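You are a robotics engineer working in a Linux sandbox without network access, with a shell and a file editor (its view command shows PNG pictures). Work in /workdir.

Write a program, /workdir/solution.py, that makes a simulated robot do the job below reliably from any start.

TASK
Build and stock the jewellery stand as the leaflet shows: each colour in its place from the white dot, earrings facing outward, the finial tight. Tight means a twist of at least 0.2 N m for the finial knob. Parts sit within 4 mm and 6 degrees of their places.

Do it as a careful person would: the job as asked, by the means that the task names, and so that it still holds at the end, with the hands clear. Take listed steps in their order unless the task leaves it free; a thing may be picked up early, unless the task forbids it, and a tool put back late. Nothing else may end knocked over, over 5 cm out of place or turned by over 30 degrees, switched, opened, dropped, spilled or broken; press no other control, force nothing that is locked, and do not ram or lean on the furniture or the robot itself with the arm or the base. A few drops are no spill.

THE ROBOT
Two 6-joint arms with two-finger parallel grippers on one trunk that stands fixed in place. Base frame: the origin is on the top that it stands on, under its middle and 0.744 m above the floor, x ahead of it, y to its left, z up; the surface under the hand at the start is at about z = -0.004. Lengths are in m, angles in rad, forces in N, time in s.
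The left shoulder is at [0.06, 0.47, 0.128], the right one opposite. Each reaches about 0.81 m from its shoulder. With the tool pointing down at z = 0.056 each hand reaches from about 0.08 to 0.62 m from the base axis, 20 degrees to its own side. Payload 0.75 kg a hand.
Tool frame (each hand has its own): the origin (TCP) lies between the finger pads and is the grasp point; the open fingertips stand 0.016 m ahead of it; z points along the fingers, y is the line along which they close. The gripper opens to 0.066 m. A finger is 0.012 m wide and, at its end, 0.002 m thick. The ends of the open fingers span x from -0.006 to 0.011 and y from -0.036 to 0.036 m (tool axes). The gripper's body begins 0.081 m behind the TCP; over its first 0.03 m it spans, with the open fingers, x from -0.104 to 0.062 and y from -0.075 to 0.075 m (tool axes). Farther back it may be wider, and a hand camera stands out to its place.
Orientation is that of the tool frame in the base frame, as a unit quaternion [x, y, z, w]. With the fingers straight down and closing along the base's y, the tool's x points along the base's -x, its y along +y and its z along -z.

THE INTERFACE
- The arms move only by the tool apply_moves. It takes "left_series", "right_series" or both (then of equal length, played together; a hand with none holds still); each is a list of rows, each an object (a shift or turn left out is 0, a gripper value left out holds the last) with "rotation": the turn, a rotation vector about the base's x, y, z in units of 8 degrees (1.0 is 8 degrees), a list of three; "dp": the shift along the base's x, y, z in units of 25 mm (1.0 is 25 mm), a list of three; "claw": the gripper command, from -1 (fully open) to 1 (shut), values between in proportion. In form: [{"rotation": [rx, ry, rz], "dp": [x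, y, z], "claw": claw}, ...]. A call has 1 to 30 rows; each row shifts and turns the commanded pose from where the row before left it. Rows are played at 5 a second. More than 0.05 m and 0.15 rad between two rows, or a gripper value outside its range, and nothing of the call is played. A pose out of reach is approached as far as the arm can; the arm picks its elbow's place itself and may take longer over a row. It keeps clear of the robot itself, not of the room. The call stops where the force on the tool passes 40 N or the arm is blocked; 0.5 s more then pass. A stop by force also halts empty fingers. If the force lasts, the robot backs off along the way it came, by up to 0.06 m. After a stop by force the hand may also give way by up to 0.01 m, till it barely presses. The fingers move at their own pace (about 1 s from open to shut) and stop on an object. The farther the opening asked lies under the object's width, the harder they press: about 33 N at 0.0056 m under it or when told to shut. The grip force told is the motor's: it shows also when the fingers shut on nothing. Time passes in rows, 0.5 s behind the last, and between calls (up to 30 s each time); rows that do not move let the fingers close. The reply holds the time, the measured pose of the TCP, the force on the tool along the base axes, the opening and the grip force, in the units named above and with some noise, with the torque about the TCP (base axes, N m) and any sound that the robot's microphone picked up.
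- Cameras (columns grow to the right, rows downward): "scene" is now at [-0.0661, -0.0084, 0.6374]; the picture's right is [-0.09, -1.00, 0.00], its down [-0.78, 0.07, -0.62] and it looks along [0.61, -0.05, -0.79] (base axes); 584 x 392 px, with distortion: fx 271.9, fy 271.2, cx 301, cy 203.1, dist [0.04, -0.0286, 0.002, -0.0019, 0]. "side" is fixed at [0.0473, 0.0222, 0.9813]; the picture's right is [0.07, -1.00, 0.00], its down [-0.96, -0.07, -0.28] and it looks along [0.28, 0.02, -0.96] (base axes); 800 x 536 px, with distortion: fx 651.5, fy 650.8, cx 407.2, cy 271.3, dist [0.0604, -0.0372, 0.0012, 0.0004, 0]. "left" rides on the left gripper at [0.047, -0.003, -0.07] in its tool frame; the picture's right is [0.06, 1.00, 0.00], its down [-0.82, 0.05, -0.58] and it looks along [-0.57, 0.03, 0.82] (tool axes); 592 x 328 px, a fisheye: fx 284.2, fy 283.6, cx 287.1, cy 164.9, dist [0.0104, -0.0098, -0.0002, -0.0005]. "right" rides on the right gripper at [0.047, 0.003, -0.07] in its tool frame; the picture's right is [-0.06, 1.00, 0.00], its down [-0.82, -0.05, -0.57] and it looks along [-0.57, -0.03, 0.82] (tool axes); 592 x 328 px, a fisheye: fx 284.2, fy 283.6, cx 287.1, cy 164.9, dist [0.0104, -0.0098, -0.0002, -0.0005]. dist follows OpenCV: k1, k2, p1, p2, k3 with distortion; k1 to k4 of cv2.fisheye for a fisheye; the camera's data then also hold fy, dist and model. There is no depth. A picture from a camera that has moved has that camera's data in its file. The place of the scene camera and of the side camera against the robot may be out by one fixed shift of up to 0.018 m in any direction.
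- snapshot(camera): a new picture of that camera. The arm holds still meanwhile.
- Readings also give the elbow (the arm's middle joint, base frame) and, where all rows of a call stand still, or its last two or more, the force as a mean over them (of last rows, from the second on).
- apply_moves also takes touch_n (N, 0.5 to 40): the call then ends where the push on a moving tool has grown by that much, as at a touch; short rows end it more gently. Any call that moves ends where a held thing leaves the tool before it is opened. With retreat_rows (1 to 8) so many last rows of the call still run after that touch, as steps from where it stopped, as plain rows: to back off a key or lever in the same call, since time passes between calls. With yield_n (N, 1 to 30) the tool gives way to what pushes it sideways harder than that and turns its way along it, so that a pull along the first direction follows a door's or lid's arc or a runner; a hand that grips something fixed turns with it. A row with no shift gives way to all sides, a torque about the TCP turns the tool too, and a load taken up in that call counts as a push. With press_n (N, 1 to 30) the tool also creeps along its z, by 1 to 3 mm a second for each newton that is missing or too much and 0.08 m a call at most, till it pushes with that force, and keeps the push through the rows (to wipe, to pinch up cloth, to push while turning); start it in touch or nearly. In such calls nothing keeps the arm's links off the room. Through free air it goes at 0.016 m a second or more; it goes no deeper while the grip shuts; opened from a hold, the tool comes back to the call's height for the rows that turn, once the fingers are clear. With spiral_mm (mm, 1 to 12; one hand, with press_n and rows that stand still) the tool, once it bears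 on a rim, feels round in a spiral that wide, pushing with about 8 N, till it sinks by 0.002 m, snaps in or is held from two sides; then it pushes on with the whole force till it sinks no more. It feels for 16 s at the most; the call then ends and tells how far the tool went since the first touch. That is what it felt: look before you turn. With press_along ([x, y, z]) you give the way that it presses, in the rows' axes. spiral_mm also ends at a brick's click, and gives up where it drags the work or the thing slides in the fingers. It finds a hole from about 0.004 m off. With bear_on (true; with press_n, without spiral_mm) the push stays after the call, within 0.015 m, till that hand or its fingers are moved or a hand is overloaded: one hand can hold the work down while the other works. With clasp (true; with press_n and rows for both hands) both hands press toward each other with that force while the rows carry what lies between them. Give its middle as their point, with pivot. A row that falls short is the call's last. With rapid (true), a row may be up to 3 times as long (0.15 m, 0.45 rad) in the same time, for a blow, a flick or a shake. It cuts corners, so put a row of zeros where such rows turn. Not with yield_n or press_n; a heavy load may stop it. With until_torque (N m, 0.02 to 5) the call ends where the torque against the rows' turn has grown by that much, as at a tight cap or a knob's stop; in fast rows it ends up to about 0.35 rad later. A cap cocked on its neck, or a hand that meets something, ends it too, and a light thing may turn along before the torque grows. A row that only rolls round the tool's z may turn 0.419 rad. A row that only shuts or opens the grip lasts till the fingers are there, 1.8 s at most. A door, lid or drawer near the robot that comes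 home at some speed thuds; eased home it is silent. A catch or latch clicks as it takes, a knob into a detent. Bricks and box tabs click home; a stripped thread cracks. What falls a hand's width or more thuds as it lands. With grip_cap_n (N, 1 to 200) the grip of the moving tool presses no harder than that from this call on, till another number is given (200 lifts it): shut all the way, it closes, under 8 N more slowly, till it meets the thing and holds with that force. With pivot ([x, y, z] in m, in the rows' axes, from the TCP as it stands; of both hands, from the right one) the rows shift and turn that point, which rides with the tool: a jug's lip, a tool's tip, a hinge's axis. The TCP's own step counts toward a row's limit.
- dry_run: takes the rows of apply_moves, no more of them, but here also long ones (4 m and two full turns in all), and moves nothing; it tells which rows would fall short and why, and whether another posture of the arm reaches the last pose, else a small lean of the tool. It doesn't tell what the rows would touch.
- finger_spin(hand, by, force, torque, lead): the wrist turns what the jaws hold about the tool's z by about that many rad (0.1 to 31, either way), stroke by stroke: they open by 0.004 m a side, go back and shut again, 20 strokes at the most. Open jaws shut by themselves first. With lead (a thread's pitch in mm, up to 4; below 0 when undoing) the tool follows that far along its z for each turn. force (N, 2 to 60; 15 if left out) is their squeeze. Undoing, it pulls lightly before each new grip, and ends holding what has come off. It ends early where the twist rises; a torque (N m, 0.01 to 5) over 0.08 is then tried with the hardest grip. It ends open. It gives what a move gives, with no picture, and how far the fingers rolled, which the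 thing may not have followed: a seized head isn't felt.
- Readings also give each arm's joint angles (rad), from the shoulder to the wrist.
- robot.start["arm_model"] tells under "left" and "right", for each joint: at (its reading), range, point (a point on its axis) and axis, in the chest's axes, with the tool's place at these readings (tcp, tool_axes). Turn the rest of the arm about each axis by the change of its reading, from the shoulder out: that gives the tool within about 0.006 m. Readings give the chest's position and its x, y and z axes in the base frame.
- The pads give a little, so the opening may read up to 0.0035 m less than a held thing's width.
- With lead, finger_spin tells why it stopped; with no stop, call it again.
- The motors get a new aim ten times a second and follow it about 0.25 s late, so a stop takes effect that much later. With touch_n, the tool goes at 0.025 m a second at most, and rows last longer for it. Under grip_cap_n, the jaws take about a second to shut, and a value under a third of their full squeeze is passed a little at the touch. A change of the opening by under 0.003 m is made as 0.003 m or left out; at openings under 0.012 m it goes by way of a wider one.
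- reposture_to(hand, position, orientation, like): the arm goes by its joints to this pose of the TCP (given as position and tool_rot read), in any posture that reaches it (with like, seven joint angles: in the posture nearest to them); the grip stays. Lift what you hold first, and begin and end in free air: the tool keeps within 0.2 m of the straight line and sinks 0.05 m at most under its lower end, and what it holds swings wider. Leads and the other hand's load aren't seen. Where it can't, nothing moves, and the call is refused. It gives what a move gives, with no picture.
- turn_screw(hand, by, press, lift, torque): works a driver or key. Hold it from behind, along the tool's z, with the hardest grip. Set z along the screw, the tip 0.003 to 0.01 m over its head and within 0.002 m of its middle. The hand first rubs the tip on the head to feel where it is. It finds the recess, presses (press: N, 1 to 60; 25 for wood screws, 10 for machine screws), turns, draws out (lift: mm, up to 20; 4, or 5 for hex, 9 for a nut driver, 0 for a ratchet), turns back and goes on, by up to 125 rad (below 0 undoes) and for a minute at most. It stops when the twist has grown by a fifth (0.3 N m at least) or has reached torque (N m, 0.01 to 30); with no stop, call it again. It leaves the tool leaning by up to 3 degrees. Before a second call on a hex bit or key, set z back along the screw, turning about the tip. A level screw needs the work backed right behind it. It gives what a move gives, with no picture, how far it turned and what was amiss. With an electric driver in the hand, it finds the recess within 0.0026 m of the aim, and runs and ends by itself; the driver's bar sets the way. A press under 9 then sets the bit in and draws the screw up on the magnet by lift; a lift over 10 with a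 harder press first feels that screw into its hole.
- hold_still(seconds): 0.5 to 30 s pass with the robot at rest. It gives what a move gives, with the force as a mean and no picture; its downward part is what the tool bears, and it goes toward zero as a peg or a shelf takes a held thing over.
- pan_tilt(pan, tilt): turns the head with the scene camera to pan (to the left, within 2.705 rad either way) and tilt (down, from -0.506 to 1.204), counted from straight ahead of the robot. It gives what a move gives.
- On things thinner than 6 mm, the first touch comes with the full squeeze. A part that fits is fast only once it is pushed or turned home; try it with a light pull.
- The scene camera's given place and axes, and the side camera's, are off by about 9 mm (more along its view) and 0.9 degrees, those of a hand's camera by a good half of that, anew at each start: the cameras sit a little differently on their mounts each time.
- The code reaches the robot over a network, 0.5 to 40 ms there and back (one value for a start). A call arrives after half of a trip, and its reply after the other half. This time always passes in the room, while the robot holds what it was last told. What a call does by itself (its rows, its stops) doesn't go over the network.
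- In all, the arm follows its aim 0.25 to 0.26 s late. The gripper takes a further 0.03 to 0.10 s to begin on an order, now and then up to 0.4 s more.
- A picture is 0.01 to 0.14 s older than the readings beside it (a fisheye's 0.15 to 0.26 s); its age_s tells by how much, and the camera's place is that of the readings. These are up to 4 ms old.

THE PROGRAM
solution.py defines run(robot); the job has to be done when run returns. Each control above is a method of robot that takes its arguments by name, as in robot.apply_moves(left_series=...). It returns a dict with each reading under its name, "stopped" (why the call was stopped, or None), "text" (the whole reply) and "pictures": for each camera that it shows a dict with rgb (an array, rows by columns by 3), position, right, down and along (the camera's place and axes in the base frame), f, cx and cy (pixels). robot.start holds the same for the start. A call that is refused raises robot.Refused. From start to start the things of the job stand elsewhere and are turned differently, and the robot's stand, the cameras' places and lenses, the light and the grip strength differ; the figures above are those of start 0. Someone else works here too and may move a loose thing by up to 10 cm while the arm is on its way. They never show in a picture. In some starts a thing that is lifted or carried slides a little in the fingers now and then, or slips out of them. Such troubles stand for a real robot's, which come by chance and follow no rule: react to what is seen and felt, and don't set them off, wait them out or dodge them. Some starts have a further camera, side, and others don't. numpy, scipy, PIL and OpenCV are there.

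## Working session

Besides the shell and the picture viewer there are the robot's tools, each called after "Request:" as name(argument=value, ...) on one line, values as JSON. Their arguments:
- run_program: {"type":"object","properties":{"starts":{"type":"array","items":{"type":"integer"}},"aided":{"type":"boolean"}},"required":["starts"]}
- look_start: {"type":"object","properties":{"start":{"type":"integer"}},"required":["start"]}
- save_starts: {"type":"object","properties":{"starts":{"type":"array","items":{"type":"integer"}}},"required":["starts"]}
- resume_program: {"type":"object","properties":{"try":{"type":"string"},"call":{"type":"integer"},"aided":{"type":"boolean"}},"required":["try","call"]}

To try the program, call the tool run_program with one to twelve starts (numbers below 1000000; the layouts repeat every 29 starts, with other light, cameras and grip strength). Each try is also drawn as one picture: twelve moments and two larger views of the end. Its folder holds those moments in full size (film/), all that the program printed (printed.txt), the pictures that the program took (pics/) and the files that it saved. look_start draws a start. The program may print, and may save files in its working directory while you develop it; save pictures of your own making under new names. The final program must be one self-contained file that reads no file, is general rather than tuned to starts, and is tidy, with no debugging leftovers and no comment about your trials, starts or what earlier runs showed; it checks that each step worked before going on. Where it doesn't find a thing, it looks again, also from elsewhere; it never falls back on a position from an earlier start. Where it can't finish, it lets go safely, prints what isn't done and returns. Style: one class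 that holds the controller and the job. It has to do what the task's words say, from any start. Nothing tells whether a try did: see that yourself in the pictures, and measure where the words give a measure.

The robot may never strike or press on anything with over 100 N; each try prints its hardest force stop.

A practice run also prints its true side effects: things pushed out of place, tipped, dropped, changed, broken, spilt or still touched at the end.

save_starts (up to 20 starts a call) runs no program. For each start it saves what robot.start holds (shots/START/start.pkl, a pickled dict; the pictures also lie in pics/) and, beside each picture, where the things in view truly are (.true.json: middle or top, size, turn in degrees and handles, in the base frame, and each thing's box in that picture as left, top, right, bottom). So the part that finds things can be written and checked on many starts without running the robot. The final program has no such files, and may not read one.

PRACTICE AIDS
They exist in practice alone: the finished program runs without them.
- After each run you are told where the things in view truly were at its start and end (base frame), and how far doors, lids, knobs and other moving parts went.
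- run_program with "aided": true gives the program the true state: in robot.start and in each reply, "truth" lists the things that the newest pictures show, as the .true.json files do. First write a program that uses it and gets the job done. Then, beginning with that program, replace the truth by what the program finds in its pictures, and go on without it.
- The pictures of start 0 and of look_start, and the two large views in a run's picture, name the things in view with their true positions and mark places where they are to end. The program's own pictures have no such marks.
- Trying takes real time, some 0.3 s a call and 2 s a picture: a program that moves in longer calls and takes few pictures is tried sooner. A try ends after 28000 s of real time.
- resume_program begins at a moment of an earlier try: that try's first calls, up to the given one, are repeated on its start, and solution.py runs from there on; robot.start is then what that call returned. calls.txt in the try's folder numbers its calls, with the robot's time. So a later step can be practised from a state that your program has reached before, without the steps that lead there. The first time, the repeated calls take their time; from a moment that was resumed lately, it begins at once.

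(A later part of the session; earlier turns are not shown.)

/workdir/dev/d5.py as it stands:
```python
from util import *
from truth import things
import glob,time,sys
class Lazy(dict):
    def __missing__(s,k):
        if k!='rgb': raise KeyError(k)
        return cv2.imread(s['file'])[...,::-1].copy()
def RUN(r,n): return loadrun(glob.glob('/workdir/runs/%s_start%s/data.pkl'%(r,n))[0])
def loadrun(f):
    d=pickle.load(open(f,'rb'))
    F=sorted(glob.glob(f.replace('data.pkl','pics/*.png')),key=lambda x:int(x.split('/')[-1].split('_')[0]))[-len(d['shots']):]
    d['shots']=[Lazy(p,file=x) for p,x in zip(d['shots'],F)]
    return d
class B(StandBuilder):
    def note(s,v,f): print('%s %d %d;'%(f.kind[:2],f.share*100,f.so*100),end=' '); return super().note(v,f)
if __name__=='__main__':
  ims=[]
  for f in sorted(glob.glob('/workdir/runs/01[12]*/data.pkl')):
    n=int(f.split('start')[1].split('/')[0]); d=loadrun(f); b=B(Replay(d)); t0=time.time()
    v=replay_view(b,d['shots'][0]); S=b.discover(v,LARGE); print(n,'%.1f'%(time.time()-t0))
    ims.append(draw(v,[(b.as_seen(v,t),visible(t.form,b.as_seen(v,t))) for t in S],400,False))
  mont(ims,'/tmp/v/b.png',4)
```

Request:
run_program(starts=[92,107])

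```text
start 92: the program ran to its end; ended at 1675 s after 905 calls; force stops 0; side effects: none; picture: runs/034_start92/film.png
truly, at the start (base frame, m): jewellery stand base middle [0.284, 0.121, 0.01], turned -23.0 degrees; stand post middle [0.317, -0.24, 0.097], turned -73.0 degrees; ring tier middle [0.423, 0.391, 0.028], turned -72.0 degrees; header sign middle [0.546, -0.041, 0.01], turned -105.0 degrees; ring cone middle [0.223, -0.107, 0.022], turned 91.0 degrees; resin ring middle [0.278, -0.295, 0.002], turned -112.0 degrees; ring cone middle [0.21, -0.242, 0.022], turned -116.0 degrees; resin ring middle [0.091, -0.187, 0.002], turned -32.0 degrees; ring cone middle [0.294, -0.058, 0.007], turned -134.0 degrees; resin ring middle [0.173, -0.121, 0.002], turned 2.0 degrees; ring cone middle [0.254, -0.204, 0.022], turned 52.0 degrees; resin ring middle [0.453, -0.266, 0.002], turned 113.0 degrees; drop earring card middle [0.25, 0.378, 0.032], turned -114.0 degrees; drop earring card middle [0.177, 0.331, 0.032], turned -114.0 degrees; drop earring card middle [0.235, 0.463, 0.032], turned -114.0 degrees; drop earring card middle [0.221, 0.312, 0.032], turned -114.0 degrees
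truly, at the end (base frame, m): jewellery stand base middle [0.302, 0.141, 0.01], turned -29.0 degrees; stand post middle [0.302, 0.141, 0.103], turned -119.0 degrees; ring tier middle [0.302, 0.141, 0.136], turned 59.0 degrees; header sign middle [0.546, -0.041, 0.01], turned -105.0 degrees; ring cone middle [0.344, 0.151, 0.132], turned 174.0 degrees; resin ring middle [0.278, -0.295, 0.002], turned -112.0 degrees; ring cone middle [0.259, 0.13, 0.132], turned -51.0 degrees; resin ring middle [0.091, -0.187, 0.002], turned -32.0 degrees; ring cone middle [0.292, 0.183, 0.132], turned -175.0 degrees; resin ring middle [0.173, -0.121, 0.002], turned 2.0 degrees; ring cone middle [0.312, 0.098, 0.132], turned -34.0 degrees; resin ring middle [0.357, 0.382, 0.002], turned 29.0 degrees; drop earring card middle [0.241, 0.102, 0.037], turned -59.0 degrees; drop earring card middle [0.304, 0.067, 0.037], turned 1.0 degrees; drop earring card middle [0.366, 0.106, 0.037], turned 61.0 degrees; drop earring card middle [0.365, 0.179, 0.037], turned 121.0 degrees
Stopped at: yellow ring (not found: base). Not done: yellow ring, red ring, teal ring, white ring, sign, finial, tightening the finial.

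start 107: the program ran to its end; ended at 2090 s after 1208 calls; force stops 0; side effects: none; picture: runs/034_start107/film.png
truly, at the start (base frame, m): jewellery stand base middle [0.259, 0.082, 0.01], turned -85.0 degrees; stand post middle [0.201, -0.23, 0.093], turned 31.0 degrees; ring tier middle [0.386, 0.323, 0.027], turned -75.0 degrees; header sign middle [0.417, 0.146, 0.01], turned -40.0 degrees; ring cone middle [0.238, -0.086, 0.021], turned 168.0 degrees; resin ring middle [0.11, 0.031, 0.002], turned 164.0 degrees; ring cone middle [0.18, -0.145, 0.021], turned -131.0 degrees; resin ring middle [0.091, 0.123, 0.002], turned 25.0 degrees; ring cone middle [0.379, -0.258, 0.021], turned 128.0 degrees; resin ring middle [0.187, -0.05, 0.002], turned -3.0 degrees; ring cone middle [0.518, -0.109, 0.007], turned -9.0 degrees; resin ring middle [0.473, -0.054, 0.002], turned 12.0 degrees; drop earring card middle [0.241, 0.333, 0.031], turned -93.0 degrees; drop earring card middle [0.192, 0.267, 0.031], turned -93.0 degrees; drop earring card middle [0.199, 0.404, 0.031], turned -93.0 degrees; drop earring card middle [0.237, 0.265, 0.031], turned -93.0 degrees
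truly, at the end (base frame, m): jewellery stand base middle [0.259, 0.087, 0.01], turned 163.0 degrees; stand post middle [0.259, 0.087, 0.098], turned -109.0 degrees; ring tier middle [0.259, 0.087, 0.13], turned 68.0 degrees; header sign middle [0.259, 0.087, 0.172], turned 158.0 degrees; ring cone middle [0.297, 0.103, 0.127], turned 80.0 degrees; resin ring middle [0.296, 0.104, 0.123], turned -74.0 degrees; ring cone middle [0.275, 0.049, 0.127], turned 51.0 degrees; resin ring middle [0.241, 0.125, 0.123], turned -136.0 degrees; ring cone middle [0.242, 0.125, 0.126], turned 139.0 degrees; resin ring middle [0.221, 0.071, 0.123], turned 80.0 degrees; ring cone middle [0.221, 0.071, 0.127], turned 180.0 degrees; resin ring middle [0.276, 0.049, 0.123], turned -127.0 degrees; drop earring card middle [0.31, 0.135, 0.035], turned 133.0 degrees; drop earring card middle [0.243, 0.156, 0.035], turned -167.0 degrees; drop earring card middle [0.193, 0.107, 0.035], turned -107.0 degrees; drop earring card middle [0.208, 0.04, 0.035], turned -47.0 degrees
Stopped at: tightening the finial (it has not come down on the sign). Not done: tightening the finial.
```

```bash
cd /workdir; ls runs | tail -20; cat dev/lg.sh; cat dev/rec.py
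```

```text
025_start60
026_start60
027_start60
028_start60
029_start62
029_start63
029_start64
029_start66
030_start63
031_start61
031_start62
031_start63
031_start67
032_start62
033_start68
033_start69
033_start71
033_start72
034_start107
034_start92
#!/bin/bash
# lg.sh run start from to [full]
awk -v a=$3 -v b=$4 '$1>=a && $1<=b' /workdir/runs/$1_start$2/log.txt | if [ -n "$5" ]; then cat; else grep -v "settle\|  sink\|above\|  feel\|STATE\|let_go\|stroke"; fi | sed 's/  */ /g; s/\[0\. 0\. 0\. 0\. 0\. 0\.\]//' | cut -c1-125
from util import *
import time,traceback
class Rec:
    """records readings and pictures"""
    def __init__(s,r): s.r=r; s.start=r.start; s.Refused=r.Refused; s.last=s.slim(r.start); s.shots=[]; s.log=[]; s.calls=[]; s.tag=''; s.truth=r.start.get('truth')
    def slim(s,d): return {k:v for k,v in d.items() if k not in('pictures','truth')}
    def where(s): return '/'.join(f.name for f in traceback.extract_stack() if f.filename.endswith('core.py'))
    def snapshot(s,camera):
        r=s.r.snapshot(camera=camera); p=dict(r['pictures'][camera],cam=camera,tag=s.where(),read=s.last,truth=r.get('truth'),call=len(s.calls)); s.truth=r.get('truth')
        p.pop('rgb'); s.shots.append(p); s.calls.append(('snapshot',camera,len(s.shots)-1,p['tag'])); return r
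    def __getattr__(s,n):
        def f(**k):
            r=getattr(s.r,n)(**k); s.last=s.slim(r); s.calls.append((n,k,s.last,s.where())); return r
        return f
    def save(s,**k): pickle.dump(dict(start=s.slim(s.start),shots=s.shots,log=s.log,calls=s.calls,**k),open('data.pkl','wb'))
```

```bash
cd /workdir/runs; ls -la --time-style=full-iso 034_start92 034_start107; ls -la --time-style=full-iso 034_start92/pics | sed -n '4,6p;$p'; ls 034_start92/pics | wc -l; ls -la --time-style=full-iso ../solution.py; head -5 034_start92/calls.txt | cut -c1-300; tail -70 034_start92/calls.txt | cut -c1-150
```

```text
034_start107:
total 1772
drwxr-xr-x  4 agent agent    4096 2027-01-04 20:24:10.965750517 +0000 .
drwxr-xr-x 79 agent agent    4096 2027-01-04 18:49:01.521509703 +0000 ..
-rw-r--r--  1 agent agent   29094 1970-01-01 00:00:00.000000000 +0000 calls.txt
drwxr-xr-x  2 agent agent    4096 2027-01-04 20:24:10.833750512 +0000 film
-rw-r--r--  1 agent agent 1646313 1970-01-01 00:00:00.000000000 +0000 film.png
drwxr-xr-x  2 agent agent   20480 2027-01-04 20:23:25.792045295 +0000 pics
-rw-r--r--  1 agent agent     103 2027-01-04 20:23:25.845748614 +0000 printed.txt
-rw-r--r--  1 agent agent   92295 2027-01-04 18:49:00.993205079 +0000 solution.py

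034_start92:
total 1936
drwxr-xr-x  4 agent agent    4096 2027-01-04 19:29:47.713612879 +0000 .
drwxr-xr-x 79 agent agent    4096 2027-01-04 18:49:01.521509703 +0000 ..
-rw-r--r--  1 agent agent   21059 1970-01-01 00:00:00.000000000 +0000 calls.txt
drwxr-xr-x  2 agent agent    4096 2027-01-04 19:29:47.633612875 +0000 film
-rw-r--r--  1 agent agent 1824276 1970-01-01 00:00:00.000000000 +0000 film.png
drwxr-xr-x  2 agent agent   20480 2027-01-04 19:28:57.865288124 +0000 pics
-rw-r--r--  1 agent agent     136 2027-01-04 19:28:35.481609832 +0000 printed.txt
-rw-r--r--  1 agent agent   92295 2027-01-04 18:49:01.529746772 +0000 solution.py
-rw-r--r-- 1 agent agent    272 1970-01-01 00:00:00.000000000 +0000 000_left.json
-rw-r--r-- 1 agent agent 255397 1970-01-01 00:00:00.000000000 +0000 000_left.png
-rw-r--r-- 1 agent agent    278 1970-01-01 00:00:00.000000000 +0000 000_right.json
-rw-r--r-- 1 agent agent 229617 1970-01-01 00:00:00.000000000 +0000 962_left.png
500
-rw-r--r-- 1 agent agent 92295 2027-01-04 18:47:39.735337198 +0000 ../solution.py
1 2.4 s apply_moves
2 4.7 s apply_moves
3 5.8 s pan_tilt
4 5.9 s snapshot
5 13.4 s snapshot
836 1564.3 s snapshot
837 1566.5 s pan_tilt
838 1566.6 s snapshot
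839 1572.4 s apply_moves
840 1572.4 s snapshot
841 1578.8 s apply_moves
842 1580.3 s pan_tilt
843 1580.3 s snapshot
844 1582.0 s pan_tilt
845 1582.0 s snapshot
846 1584.0 s pan_tilt
847 1584.0 s snapshot
848 1586.1 s pan_tilt
849 1586.1 s snapshot
850 1588.3 s pan_tilt
851 1588.3 s snapshot
852 1594.1 s apply_moves
853 1594.1 s snapshot
854 1600.5 s apply_moves
855 1601.9 s pan_tilt
856 1602.0 s snapshot
857 1603.7 s pan_tilt
858 1603.7 s snapshot
859 1605.6 s pan_tilt
860 1605.6 s snapshot
861 1607.7 s pan_tilt
862 1607.7 s snapshot
863 1609.9 s pan_tilt
864 1610.0 s snapshot
865 1615.8 s apply_moves
866 1615.8 s snapshot
867 1622.1 s apply_moves
868 1623.6 s pan_tilt
869 1623.6 s snapshot
870 1625.3 s pan_tilt
871 1625.3 s snapshot
872 1627.2 s pan_tilt
873 1627.3 s snapshot
874 1629.4 s pan_tilt
875 1629.4 s snapshot
876 1631.6 s pan_tilt
877 1631.6 s snapshot
878 1637.4 s apply_moves
879 1637.5 s snapshot
880 1643.9 s apply_moves
881 1645.3 s pan_tilt
882 1645.3 s snapshot
883 1647.0 s pan_tilt
884 1647.0 s snapshot
885 1649.0 s pan_tilt
886 1649.0 s snapshot
887 1651.1 s pan_tilt
888 1651.1 s snapshot
889 1653.3 s pan_tilt
890 1653.3 s snapshot
891 1657.3 s apply_moves
892 1657.3 s snapshot
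893 1659.1 s apply_moves
894 1660.4 s apply_moves
895 1660.5 s snapshot
896 1661.8 s apply_moves
897 1663.2 s apply_moves
898 1664.5 s apply_moves
899 1665.8 s apply_moves
900 1667.2 s apply_moves
901 1668.5 s apply_moves
902 1669.5 s apply_moves
903 1671.6 s apply_moves
904 1671.6 s snapshot
905 1675.2 s apply_moves
```

View /workdir/runs/034_start107/film.png

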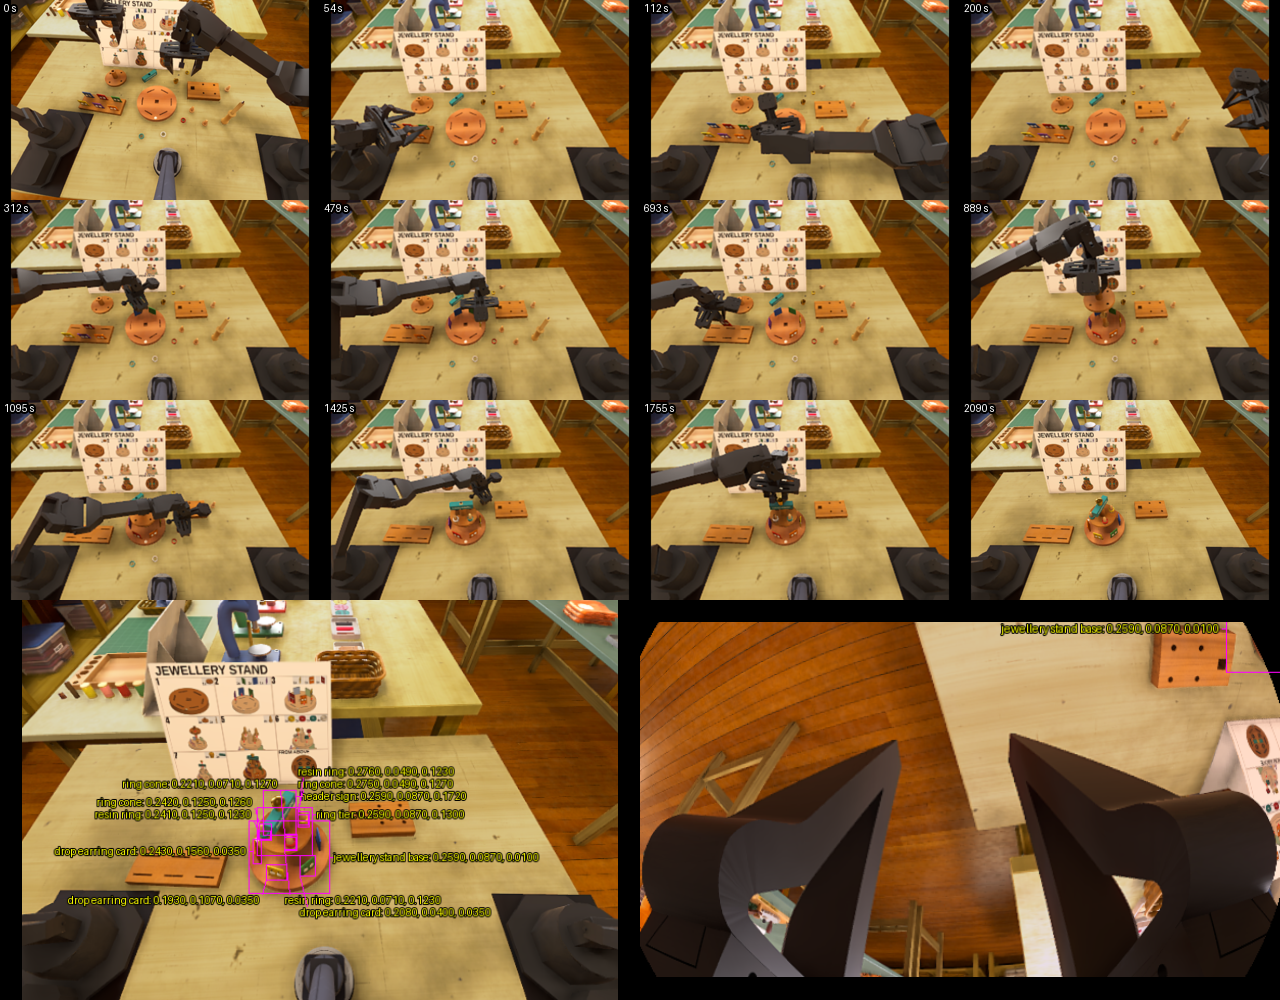

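View /workdir/runs/034_start92/film.png

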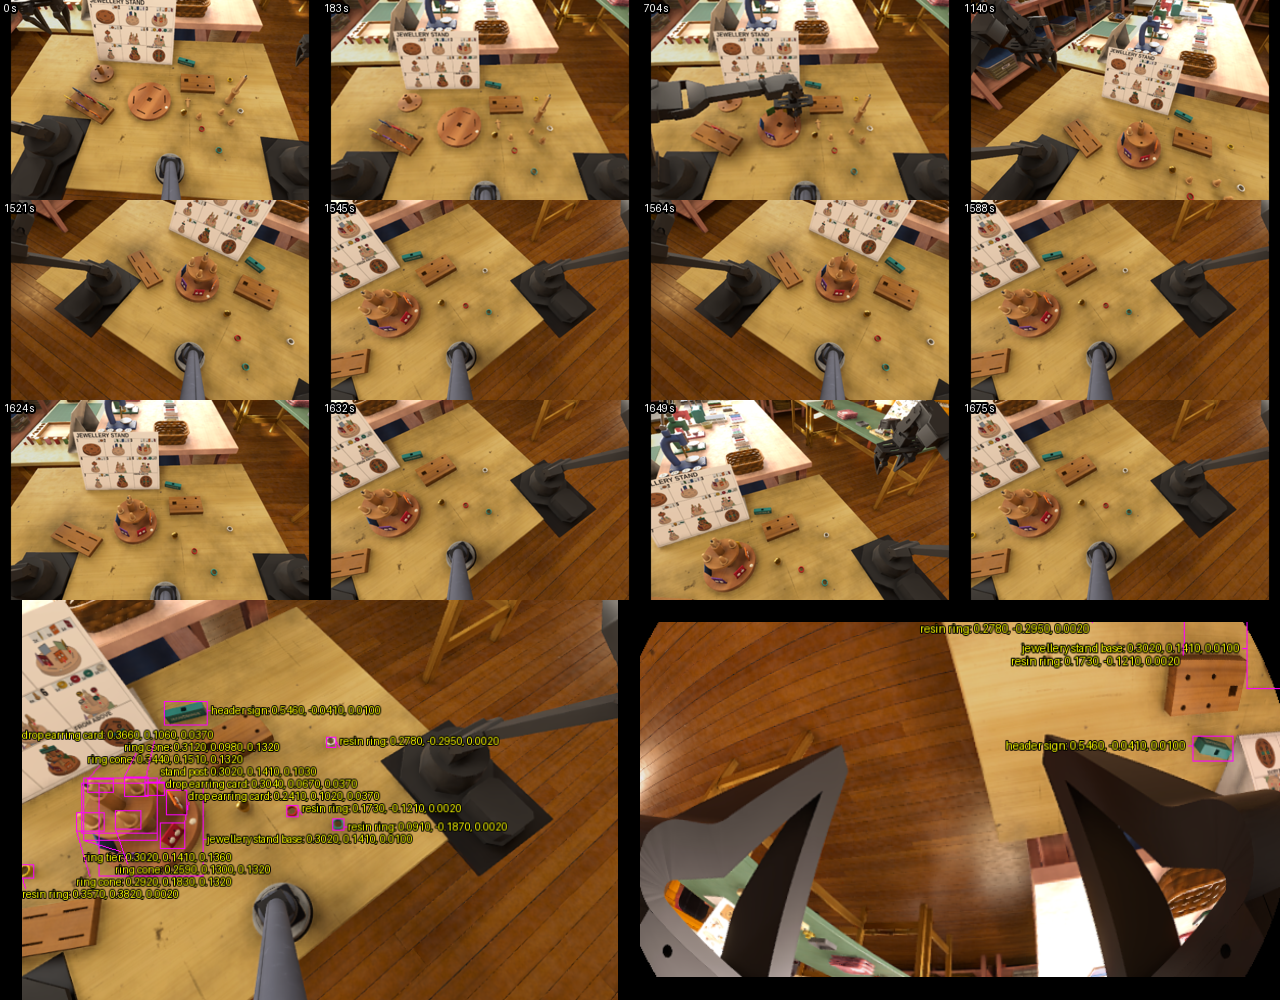

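```bash
cd /workdir/runs; for d in 023* 031* 033* 034*; do echo $d $(stat -c '%y' $d/solution.py | cut -c1-19) $(stat -c '%y' $d/printed.txt | cut -c12-19) $(stat -c '%y' $d/film | cut -c12-19) $(tail -1 $d/calls.txt) $(grep -c snapshot $d/calls.txt) $(tail -1 $d/printed.txt | tail -c 20); done; nproc; uptime
```

```text
023_start34 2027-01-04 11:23:39 12:16:31 12:17:17 757 1439.9 s apply_moves 188 fitted 17 cpu 71
023_start37 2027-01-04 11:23:45 12:33:08 12:33:47 923 1571.4 s apply_moves 182 fitted 18 cpu 62
023_start49 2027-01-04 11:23:46 12:05:10 12:05:51 832 1796.0 s apply_moves 203 fitted 9 cpu 147
023_start56 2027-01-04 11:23:46 12:42:48 12:43:38 1156 1989.1 s apply_moves 200 t; fitted 18 cpu 80
031_start61 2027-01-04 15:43:58 16:38:17 16:39:09 960 2292.6 s snapshot 222 fitted 5 cpu 509
031_start62 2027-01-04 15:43:57 16:23:03 16:23:35 744 1631.8 s snapshot 168 fitted 6 cpu 245
031_start63 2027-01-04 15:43:56 16:15:42 16:16:36 584 1456.4 s apply_moves 207 fitted 4 cpu 319
031_start67 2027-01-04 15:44:05 16:21:26 16:21:55 667 1498.3 s snapshot 157 fitted 5 cpu 223
033_start68 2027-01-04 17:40:55 17:50:20 17:50:51 179 417.5 s apply_moves 63 fitted 0 cpu 65
033_start69 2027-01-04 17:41:02 18:40:44 18:41:43 1362 2580.4 s apply_moves 257 fitted 4 cpu 292
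033_start71 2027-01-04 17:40:55 18:44:47 18:46:28 1443 2414.5 s apply_moves 145 fitted 1 cpu 114
033_start72 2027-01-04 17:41:05 18:34:22 18:35:06 1156 2588.1 s apply_moves 305 fitted 3 cpu 472
034_start107 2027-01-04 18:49:00 20:23:25 20:24:10 1208 2090.4 s apply_moves 206 htening the finial.
034_start92 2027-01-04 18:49:01 19:28:35 19:29:47 905 1675.2 s apply_moves 246 htening the finial.
2
 20:26:47 up 13:35,  0 users,  load average: 0.00, 0.01, 0.00
```

```bash
cd /workdir/runs; for d in 011* 012*; do echo $d $(stat -c '%y' $d/solution.py | cut -c12-19) $(stat -c '%y' $d/printed.txt | cut -c12-19) $(tail -1 $d/calls.txt); done | head -14; grep pan_tilt 034_start92/calls.txt | head -20 | tr '\n' ';'; ls 034_start92/film; ls 034_start92/pics | grep png | tr '\n' ' ' | sed 's/.png//g; s/_left/l/g; s/_right/r/g; s/_scene/S/g'; cat ../dev/mont.py ../dev/sh.py ../dev/raw.py
```

```text
011_start0 07:39:05 07:40:43 69 127.1 s apply_moves
012_start10 07:42:05 07:43:57 69 125.9 s apply_moves
012_start13 07:41:45 07:43:31 67 117.5 s apply_moves
012_start16 07:42:32 07:44:18 66 116.5 s apply_moves
012_start19 07:42:46 07:44:39 68 126.1 s apply_moves
012_start20 07:41:41 07:43:31 66 124.0 s apply_moves
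012_start23 07:41:41 07:43:12 51 77.2 s apply_moves
012_start24 07:42:33 07:44:27 67 126.5 s apply_moves
012_start27 07:41:41 07:43:21 67 111.0 s apply_moves
012_start28 07:42:00 07:43:55 67 117.7 s apply_moves
012_start3 07:42:06 07:43:56 66 117.9 s apply_moves
012_start5 07:42:34 07:44:15 67 110.5 s apply_moves
012_start9 07:42:12 07:44:00 66 106.5 s apply_moves
3 5.8 s pan_tilt;45 116.5 s pan_tilt;249 541.1 s pan_tilt;450 846.3 s pan_tilt;457 859.0 s pan_tilt;612 1138.6 s pan_tilt;614 1140.3 s pan_tilt;616 1142.3 s pan_tilt;618 1144.4 s pan_tilt;620 1146.6 s pan_tilt;803 1515.0 s pan_tilt;805 1516.7 s pan_tilt;807 1518.7 s pan_tilt;809 1520.8 s pan_tilt;811 1523.0 s pan_tilt;816 1536.7 s pan_tilt;818 1538.5 s pan_tilt;820 1540.5 s pan_tilt;822 1542.6 s pan_tilt;824 1544.8 s pan_tilt;00_0s.png
01_183s.png
02_704s.png
03_1140s.png
04_1521s.png
05_1545s.png
06_1564s.png
07_1588s.png
08_1624s.png
09_1632s.png
10_1649s.png
11_1675s.png
000l 000r 000S 000_side 005S 006l 009l 012l 016l 018l 022l 025l 029l 033l 034r 039r 041r 044r 046r 049r 052r 055r 058r 062S 065r 067r 070r 075l 078l 080l 084r 086r 090l 093l 097r 100l 104r 106r 110l 113r 116r 119l 121l 123l 126l 128l 132l 137l 141r 145l 149r 153l 157r 161l 165r 169l 172l 184l 186l 188l 190l 192l 195l 200l 203l 216l 218l 220l 222l 224l 229l 232l 246l 249l 251l 253l 255l 260l 263l 280l 282l 285l 287l 290S 292l 294l 296l 299l 301l 305l 309l 355l 358l 402l 405l 423l 425l 427l 432l 437l 441l 444l 461l 464r 466r 469r 472r 476r 479r 491r 494l 496l 499S 501l 503l 506S 508l 510l 512l 516l 520l 523l 544l 546l 548l 551l 562l 568l 570l 578l 589l 594l 597l 602l 613l 618l 621r 623r 625r 631r 634r 643r 645r 648l 650l 653r 655r 659l 661l 663l 666S 668S 670S 672S 674S 676r 678r 680r 682r 686r 689r 700r 702r 704r 706r 708r 713r 716r 723r 725r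 729l 731l 736l 743r 748l 752r 754r 756r 758r 761r 766r 769r 778r 782l 785r 788l 790l 793r 795r 798l 800l 803r 806l 810r 812r 814r 817r 821r 824r 831r 833r 837l 839l 850l 855l 859r 862S 864S 866S 868S 870S 872r 875S 877S 879S 881S 883S 885r 888S 890S 892S 894S 896S 898r 901S 903S 905S 907S 909S 911r 914S 916S 918S 920S 922S 924r 927S 929S 931S 933S 935S 937r 940S 942S 944S 946S 948S 950l 953l 962l import sys,cv2,numpy as np
# mont.py out cols scale files...
a=sys.argv
cols=int(a[2]); s=float(a[3])
ims=[]
for f in a[4:]:
    crop=None
    if '@' in f:
        f,c=f.split('@'); crop=list(map(int,c.split(',')))
    im=cv2.imread(f)
    if im is None: print('missing',f); continue
    if crop: im=im[crop[1]:crop[3],crop[0]:crop[2]]
    im=cv2.resize(im,None,fx=s,fy=s,interpolation=cv2.INTER_CUBIC if s>1 else cv2.INTER_AREA)
    cv2.putText(im,'/'.join(f.split('/')[-3:]).replace('pics/',''),(3,14),0,0.45,(0,255,0),1)
    ims.append(im)
h=max(i.shape[0] for i in ims); w=max(i.shape[1] for i in ims)
rows=(len(ims)+cols-1)//cols
out=np.zeros((rows*h,cols*w,3),np.uint8)
for k,im in enumerate(ims):
    out[(k//cols)*h:(k//cols)*h+im.shape[0],(k%cols)*w:(k%cols)*w+im.shape[1]]=im
cv2.imwrite(a[1],out)
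"""sh.py run start shots... : pictures with fits (suffix f = full frame)"""
from d5 import *
d=RUN(*sys.argv[1:3]); ims=[]
for a in sys.argv[3:]:
    p=d['shots'][int(a.strip('fl'))]; v=make_view(p); v.rgb=p['rgb']; F=[(f[1],f[2]) for f in p.get('fits',[])]
    if a[-1]=='l': F=F[-1:]
    ims.append(draw(v,F or [(np.eye(4),np.zeros((0,8)))],480 if a[-1]=='f' else 360,a[-1]!='f',25))
mont(ims,'/tmp/v/b.png',min(len(ims),3 if any(a[-1]=='f' for a in sys.argv[3:]) else 4))
"""raw.py run start x0 x1 y0 y1 zoom shots...: crops without overlay"""
from d5 import *
d=RUN(*sys.argv[1:3]); x0,x1,y0,y1,z=map(float,sys.argv[3:8]); ims=[]
for a in sys.argv[8:]:
    p=d['shots'][int(a)]; im=p['rgb'][int(y0):int(y1),int(x0):int(x1)]
    ims.append(cv2.resize(np.ascontiguousarray(im[::-1,::-1] if p['cam']!='scene' else im),None,fx=z,fy=z,interpolation=cv2.INTER_CUBIC))
n=max(1,1500//ims[0].shape[1]); ims+=[ims[0]*0]*(-len(ims)%min(n,len(ims)))
cv2.imwrite('/tmp/v/b.png',np.vstack([np.hstack(ims[k:k+n]) for k in range(0,len(ims),n)])[...,::-1])
```

```bash
cd /workdir/dev; cat src/3_vision.py
```

```text
# Pictures. A view is a picture with its lens, its gradients and the mask of what it shows freely.

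FINGER_EDGE = np.array([[-11.9, 2.85, -15], [-1.2, -0.1, 14.6], [9.2, -0.1, 14.6], [16.5, 19.3, -25]])
FINGER_HULL = np.vstack([FINGER_EDGE, [[-30, 6, -66], [-30, 26, -66], [25, 5, -43], [25, 26, -43], [26, 26, -68]]]) * MM


def project(view, X):
    """Pixels of points given in the camera's axes."""
    k = view.dist
    if view.fisheye:
        r = norm(X[..., :2]) + 1e-12
        t = np.arctan2(r, X[..., 2])
        s = np.minimum(t * t, 1.6)
        flat = X[..., :2] * (t * (1 + s * (k[0] + s * (k[1] + s * (k[2] + s * k[3])))) / r)[..., None]
    else:
        a, b = np.moveaxis(np.clip(X[..., :2] / np.maximum(X[..., 2:], 1e-6), -5, 5), -1, 0)
        s = np.minimum(a * a + b * b, 2.2)
        gain = 1 + s * (k[0] + s * (k[1] + s * k[4])) + 2 * k[2] * b + 2 * k[3] * a
        flat = np.stack([a * gain + k[3] * s, b * gain + k[2] * s], -1)
    return flat * view.focal + view.centre


def sample(image, pixels):
    flat = np.asarray(pixels, np.float32).reshape(-1, 2)
    padded = np.vstack([flat, np.zeros((1024 - len(flat) % 1024, 2), np.float32)])
    values = cv2.remap(image, padded.reshape(-1, 1024, 2), None, cv2.INTER_LINEAR)
    return values.reshape((-1,) + image.shape[2:])[:len(flat)].reshape(pixels.shape[:-1] + image.shape[2:])


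def camera_pose(picture):
    u, _, v = np.linalg.svd(np.stack([picture["right"], picture["down"], picture["along"]], 1))
    return frame(picture["position"], u @ v)


def gradient(colour, *order):
    """A picture's slope. Changes of hue count double, as shadows do not make them."""
    slope, hue = cv2.Scharr(colour, -1, *order) / 32, unit(cv2.GaussianBlur(colour, (0, 0), 1.5) + 8)
    return 2.2 * slope - 1.2 * hue * np.einsum("ijk,ijk->ij", slope, hue)[..., None]


def make_view(picture):
    colour = cv2.GaussianBlur(np.asarray(picture["rgb"], np.float32), (0, 0), 0.6)
    free = np.zeros(colour.shape[:2], np.uint8)
    free[2:-2, 2:-2] = 255
    view = Record(fisheye=picture.get("model") == "fisheye", dist=picture.get("dist", [0] * 5),
                  focal=np.array([picture["f"], picture.get("fy", picture["f"])]),
                  centre=np.array([picture["cx"], picture["cy"]]), colour=colour, free=free,
                  du=gradient(colour, 1, 0), dv=gradient(colour, 0, 1))
    if view.fisheye:
        rows, columns = np.indices(free.shape)
        free[np.hypot(columns - view.centre[0], rows - view.centre[1]) > view.focal[0]] = 0
    return view


def silhouette(view, bodies):
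    """The mask of convex bodies, each given by its corners in the camera's axes."""
    mask, t = np.zeros_like(view.free), np.linspace(0, 0.5, 4)[:, None, None, None]
    for body in bodies:
        points = body * t + body[:, None] * (1 - t)
        points = points[unit(points)[..., 2] > 0.3]
        if len(points):
            cv2.fillConvexPoly(mask, cv2.convexHull(project(view, points).round().astype(np.int32)), 1)
    return mask


def grown(mask, margin):
    return cv2.dilate(mask, np.ones((2 * margin + 1,) * 2)) > 0


def tint(colours):
    """Two numbers for the hue and, with little weight, one for the brightness."""
    return np.log(np.add(colours, 8)) @ np.array([[1, 0, 0.07], [-1, 0.7, 0.07], [0, -0.7, 0.07]])


def standing_out(view, mask):
    """How well, from 0 to 1, a patch differs in colour from what lies round it."""
    free = view.free > 0
    inner, outer = tint(view.colour[free & (mask > 0)]), tint(view.colour[free & grown(mask, 5) & ~grown(mask, 2)])
    if min(len(inner), len(outer)) < 9:
        return 0
    inner, outer = (norm(pixels - np.median(outer, 0)) for pixels in (inner, outer))
    limit = 0.45 * np.percentile(inner, 70)
    return np.mean(inner > limit) * np.mean(outer < limit) ** 2


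def plainness(view, mask):
    """The share of a patch that has its main colour."""
    tints = tint(view.colour[mask > 0])
    return np.mean(norm(tints - np.median(tints, 0)) < 0.08)


def contrast(view, M, triples):
    """How much the middle points of triples on a card's face differ from their neighbours, and how squarely it is seen."""
    pixels, facing = project(view, carry(M, triples)).reshape(-1, 3, 2), unit(M[:3, 3]) @ M[:3, 1]
    seen = facing > 0.25 and sample(view.free, pixels).mean() > 245
    return norm(np.array([0.5, -1, 0.5]) @ np.log(sample(view.colour, pixels) + 8)).mean(), facing * seen


def earrings(view, M):
    """A vote on whether a card is the right way round at M: below 0 where its face is bare, highest where the
    hooks are at the top."""
    plain, weight = contrast(view, M, EARRINGS)
    return weight * (1 + contrast(view, M, HOOKS)[0] if plain > 0.45 else -1)


def grain(view):
    """Edge directions as vectors of twice the angle, of about even length along the crests of edges."""
    uu, vv, uv = (np.einsum("ijk,ijk->ij", a, b) for a, b in ((view.du,) * 2, (view.dv,) * 2, (view.du, view.dv)))
    power, angle = uu + vv, np.arctan2(2 * uv, uu - vv) / 2
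    pixels, across = np.indices(power.shape[::-1]).T, 2 * np.dstack([np.cos(angle), np.sin(angle)])
    crest = (view.free > 0) & (power > np.maximum(sample(power, pixels + across), sample(power, pixels - across)))
    return np.dstack([uu - vv, 2 * uv]) * (crest / (power + 30) * 1.5)[..., None]


def trace(view, M, edges):
    """Pixels, normals and pixel lengths of edge samples for poses M in the camera's axes."""
    pixels = project(view, carry(M, edges[:, :3]))
    run = (project(view, carry(M, edges[:, :3] + 1e-5 * edges[:, 3:6])) - pixels) / 1e-5
    return pixels, unit(run)[..., ::-1] * [-1, 1], norm(run) * edges[:, 7]


def visible(form, M, screens=()):
    """The edges to be seen of a shape at M. Screens are (solids, pose) that may stand in the way.

    Creases have a weight of their own against marks and the outline."""
    eye = inverse(M)[:3, 3]
    edges = outline(form, eye)
    p = edges[:, :3] + abs(edges[:, 6:7]) * UP * 1.2 * MM
    edges[blocked(form.solids, p, unit(p - eye) * 5 * MM) & (edges[:, 6] == 0), 7] *= form.crease
    edges[blocked(form.solids, p, eye - p), 7] = 0
    for solids, pose in screens:
        A = inverse(pose) @ M
        edges[blocked(solids, carry(A, p), (eye - p) @ A[:3, :3].T), 7] = 0
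    return edges[edges[:, 7] > 0]


def nearest_edges(view, pixels, normals, polarity, reach):
    """For each sample, the offset along its normal of the likeliest edge, and that edge's strength."""
    offsets = np.arange(-reach - 1, reach + 1.01, 0.5)
    probes = pixels[:, None] + normals[:, None] * offsets[:, None]
    slope = sample(view.du, probes) * normals[:, None, :1] + sample(view.dv, probes) * normals[:, None, 1:]
    size = norm(slope) * (slope.sum(2) * polarity[:, None] >= 0)
    inner = size[:, 2:-2]
    merit = np.sqrt(inner) * (inner >= size[:, 1:-3]) * (inner > size[:, 3:-1])
    merit *= np.exp(-0.5 * (offsets[2:-2] / reach) ** 2)
    row, k = np.arange(len(size)), merit.argmax(1) + 2
    a, b, c = size[row, k - 2], size[row, k], size[row, k + 2]
    offset = offsets[k] + np.clip(0.5 * (a - c) / np.minimum(a - 2 * b + c, -1e-6), -0.5, 0.5)
    found = (merit.max(1) > 0) & (sample(view.free, probes[row, k]) == 255)
    return offset, found * b * b / (b * b + 25)


def agreement(directions, pixels, normals, length):
    """How well edge samples, in each of several placings, lie along a picture's edges."""
    wanted = np.c_[normals[:, 0] ** 2 - normals[:, 1] ** 2, 2 * normals.prod(1)] * length[:, None]
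    return np.tensordot(sample(directions, pixels), wanted) / length.sum()


def rough_fit(view, edges, M, root, rng):
    """Searches the likely poses M @ motion(root @ u) for the one whose edges lie best; gives u."""
    edges = edges[::1 + len(edges) // 110]
    pixels, normals, length = trace(view, M, edges)
    flow = (project(view, carry(M @ motion(root.T * 1e-3), edges[:, :3])) - pixels) / 1e-3
    across = (flow * normals).sum(2)
    power, axes = np.linalg.eigh(across * length @ across.T / length.sum())
    spread = np.sqrt(np.maximum(power, 1e-9))
    best = np.zeros((1, 6))
    for width, blur in ((np.inf, 2.5), (4, 1.5), (1.5, 0.8)):
        if spread.max() > blur:
            sigma = np.minimum(1.3, width / spread) * (spread > 0.5 * blur)
            count = int(np.clip(np.prod(1 + 3 * sigma * spread / blur), 600, 7000))
            tries = np.resize(best, (count, 6)) + rng.normal(size=(count, 6)) * sigma @ axes.T
            blurred = cv2.GaussianBlur(view.grain, (0, 0), blur)
            scores = agreement(blurred, pixels + np.tensordot(tries, flow, 1), normals, length)
            best = tries[np.argsort(0.003 * (tries ** 2).sum(1) - scores)[:int(2 * blur ** 2)]]
    return best[0]


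def fit(view, form, M, spread, screens, rng):
    """Fits a shape, expected at M with covariance spread, to a view.

    Gives the twist from M, its information, and the share of the expected edges that are there."""
    def shown(pose):
        edges = visible(form, pose, screens)
        return edges[sample(view.free, project(view, carry(pose, edges[:, :3]))) == 255]

    edges, root = shown(M), np.linalg.cholesky(spread)
    if len(edges) < 10:
        return Record(share=0, length=0, surprise=0, twist=np.zeros(6))
    u = rough_fit(view, edges, M, root, rng)
    for k, reach in enumerate((3, 2, 2, 1.5, 1.5)):
        poses = M @ motion((u + np.eye(7, 6, -1) * 1e-3) @ root.T)
        edges = shown(poses[0]) if k in (0, 2) else edges
        if len(edges) < 10:
            return Record(share=0, length=0, surprise=0, twist=np.zeros(6))
        pixels, normals, length = trace(view, poses[0], edges)
        offset, strength = nearest_edges(view, pixels, normals, edges[:, 6], reach)
        A = ((project(view, carry(poses[1:], edges[:, :3])) - pixels) * normals).sum(2) / 1e-3
        trust, step = strength * length * 4 / np.sqrt(length.sum() + 50), np.zeros(6)
        for width in (1, 0.6, 0.45):
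            weight = trust / (1 + ((offset - step @ A) / (width * reach)) ** 2) ** 2
            information = A * weight @ A.T
            step = np.linalg.solve(information + np.eye(6), A @ (weight * offset) - u)
        u = u + step
    there = strength * np.exp(-(offset - step @ A) ** 2)
    whiten = np.linalg.inv(root)
    return Record(twist=root @ u, information=whiten.T @ information @ whiten, surprise=norm(u),
                  share=there @ length / length.sum(), length=length.sum())


def table_grid(step):
    """Points over the part of the table that the arms can reach."""
    return np.mgrid[step / 2 - 0.05:0.7 + step / 2:step, step / 2 - 0.58:0.55 + step / 2:step, 0:1].reshape(3, -1).T


def spin(view, form, M):
    """The turn about its z that lays a round shape's holes best on dark patches."""
    marks, turns = form.edges[form.edges[:, 6] != 0], turn(2, np.linspace(-np.pi, np.pi, 60) / form.folds)
    pixels, normals, length = trace(view, M @ turns, marks)
    slope = sample(view.du, pixels).sum(2) * normals[..., 0] + sample(view.dv, pixels).sum(2) * normals[..., 1]
    return turns[(slope * length * (sample(view.free, pixels) > 0)).sum(1).argmax()]


def sweep(view, form, table, rest, period, far):
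    """Searches a whole view for a shape that rests on the table, whose pose in the camera's axes is given.

    Yields the likeliest poses on the table, best first, each with its covariance."""
    eye = inverse(table)[:3, 3]
    reach = extent(form, rest)
    blur = np.clip(0.06 * reach * view.focal[0] / eye[2], 0.7, 4)
    step, tile = 1.8 * blur * eye[2] / view.focal[0], 0.3 * eye[2]
    yaws = np.linspace(-period / 2, period / 2, int(0.7 * period * reach / step) + 1, endpoint=False)
    offsets = np.mgrid[-tile / 2:tile / 2:step, -tile / 2:tile / 2:step, 0:1].reshape(3, -1).T
    blurred, spots = cv2.GaussianBlur(view.grain, (0, 0), blur), np.zeros((0, 5))
    for centre in table_grid(tile):
        if norm(centre - eye) > far:
            continue
        shifts = offsets[sample(view.free, project(view, carry(table, centre + offsets))) > 0]
        scores = []
        for M in table @ frame(centre) @ turn(2, yaws) @ rest if len(shifts) else ():
            edges = visible(form, M)
            edges = edges[::1 + len(edges) // 60]
            pixels, normals, length = trace(view, M, edges)
            flow = (project(view, carry(M, edges[:, :3]) + 1e-4 * table[:3, :3].T[:, None]) - pixels) / 1e-4
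            scores.append(agreement(blurred, pixels + np.tensordot(shifts, flow, 1), normals, length))
        if scores:
            spots = np.vstack([spots, np.c_[centre + shifts, yaws[np.argmax(scores, 0)], np.max(scores, 0)]])
    while len(spots):
        spot = spots[spots[:, 4].argmax()]
        spots = spots[norm(spots[:, :3] - spot[:3]) > 4.5 * step]
        pose = frame(spot[:3]) @ turn(2, spot[3]) @ rest
        shifts = np.vstack([np.hypot(0.7 * step, 1.5 * MM) * np.eye(2, 3), 0.045 * eye[2] * (eye - spot[:3])]) @ pose[:3, :3]
        spread = np.diag([0.5 * MM] * 3 + [0.7 * DEG] * 3) ** 2
        spread[:3, :3] += shifts.T @ shifts
        spread[3:, 3:] += np.outer(rest[2, :3], rest[2, :3]) * (1.5 * step / reach) ** 2
        yield pose, spread


def best_shift(views, form, pose, shifts):
    """The pose, shifted to where the shape lies best on the strange edges of all views, and its score there."""
    scores = -1.0 * (carry(pose, form.edges[:, :3])[:, 2].min() + shifts[:, 2] < -0.05 * form.height - 0.004)
    for view in views:
        M = view.table @ pose
        edges = visible(form, M)
        pixels, normals, length = trace(view, M, edges[::1 + len(edges) // 50])
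        moved = project(view, carry(view.table, pose[:3, 3] + pose[:3, 2] * form.height / 2 + shifts))
        moved = np.float32(moved - moved[len(moved) // 2])
        scores += agreement(view.blurred, np.float32(pixels) + moved[:, None], normals, length)
    return frame(shifts[scores.argmax()]) @ pose, scores.max() / len(views)


def tumble(views, form, places, rng):
    """Searches several views together for a shape that may lie anyhow, near one of the places."""
    density, poses = 1, []
    for view in views:
        busy = cv2.GaussianBlur(norm(view.grain) ** 2, (0, 0), min(800 * form.radius, 25))
        density = density * (0.03 + sample(busy, project(view, carry(view.table, places))))
    for _ in range(min(7, len(places))):
        place = places[density.argmax()]
        density[abs(places - place).max(1) < 0.035] = 0
        turns = Rotation.from_quat(rng.normal(size=(int(8000 * max(form.height, 2 * form.radius)), 4)))
        poses += list(frame(place, turns.as_matrix()) @ frame(-form.edges[:, :3].mean(0)))
    for step, count, blur, keep in ((5 * MM, 5, 3, 60), (2 * MM, 3, 2, 20), (MM, 2, 1, 5), (MM / 2, 2, 0.7, 1)):
        for view in views:
            view.blurred = cv2.GaussianBlur(view.grain, (0, 0), blur)
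        shifts = (np.indices([2 * count + 1] * 3).reshape(3, -1).T - count) * step
        ranked = sorted((best_shift(views, form, pose, shifts) for pose in poses), key=lambda result: -result[1])
        middle, swing = frame(UP * form.height / 2), step / max(form.height, 2 * form.radius)
        poses = [pose @ middle @ motion(np.r_[0, 0, 0, rng.normal(size=3) * 1.5 * swing * (k > 0)]) @ inverse(middle)
                 for pose, _ in ranked[:keep] for k in range(20)]
    return ranked[0][0]
```

```bash
cd /workdir/runs/034_start92/pics; python /workdir/dev/mont.py /tmp/v/a.png 3 1.6 $(for k in 062 290 499 506 666 862; do echo ${k}_scene.png@90,120,450,320; done)
```

```text
(no output)
```

View /tmp/v/a.png

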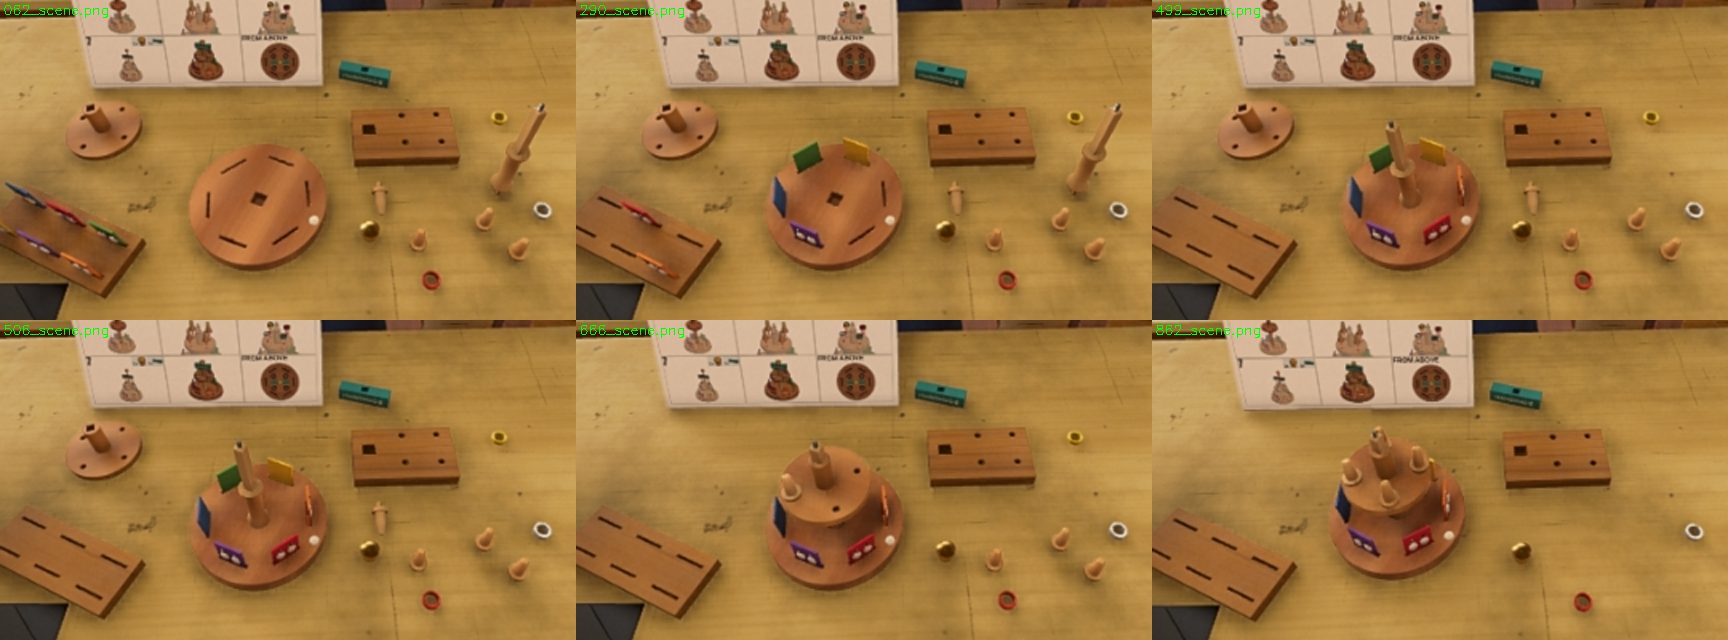

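```bash
cd /workdir/runs/034_start92/pics; python /workdir/dev/mont.py /tmp/v/a.png 3 0.9 $(for k in 659_left 661_left 663_left 810_right 821_right 824_right 831_right 833_right 837_left 839_left 850_left 855_left; do echo ${k}.png; done); sed -n '765,803p' ../calls.txt | tr '\n' ';' | sed 's/apply_moves/m/g; s/ s / /g'
```

```text
765 1442.4 m;766 1443.9 m;767 1444.0 snapshot;768 1445.5 m;769 1447.1 m;770 1448.4 m;771 1449.8 m;772 1450.7 m;773 1452.8 m;774 1452.8 snapshot;775 1456.3 m;776 1456.3 snapshot;777 1463.6 m;778 1470.3 m;779 1471.6 m;780 1471.7 snapshot;781 1473.7 m;782 1473.7 snapshot;783 1475.5 m;784 1477.0 m;785 1478.5 m;786 1480.1 m;787 1481.6 m;788 1483.2 m;789 1484.7 m;790 1486.2 m;791 1487.8 m;792 1489.3 m;793 1489.4 snapshot;794 1490.5 m;795 1492.3 m;796 1495.2 m;797 1495.3 snapshot;798 1497.8 m;799 1501.8 m;800 1507.1 m;801 1507.2 snapshot;802 1513.6 m;803 1515.0 pan_tilt;
```

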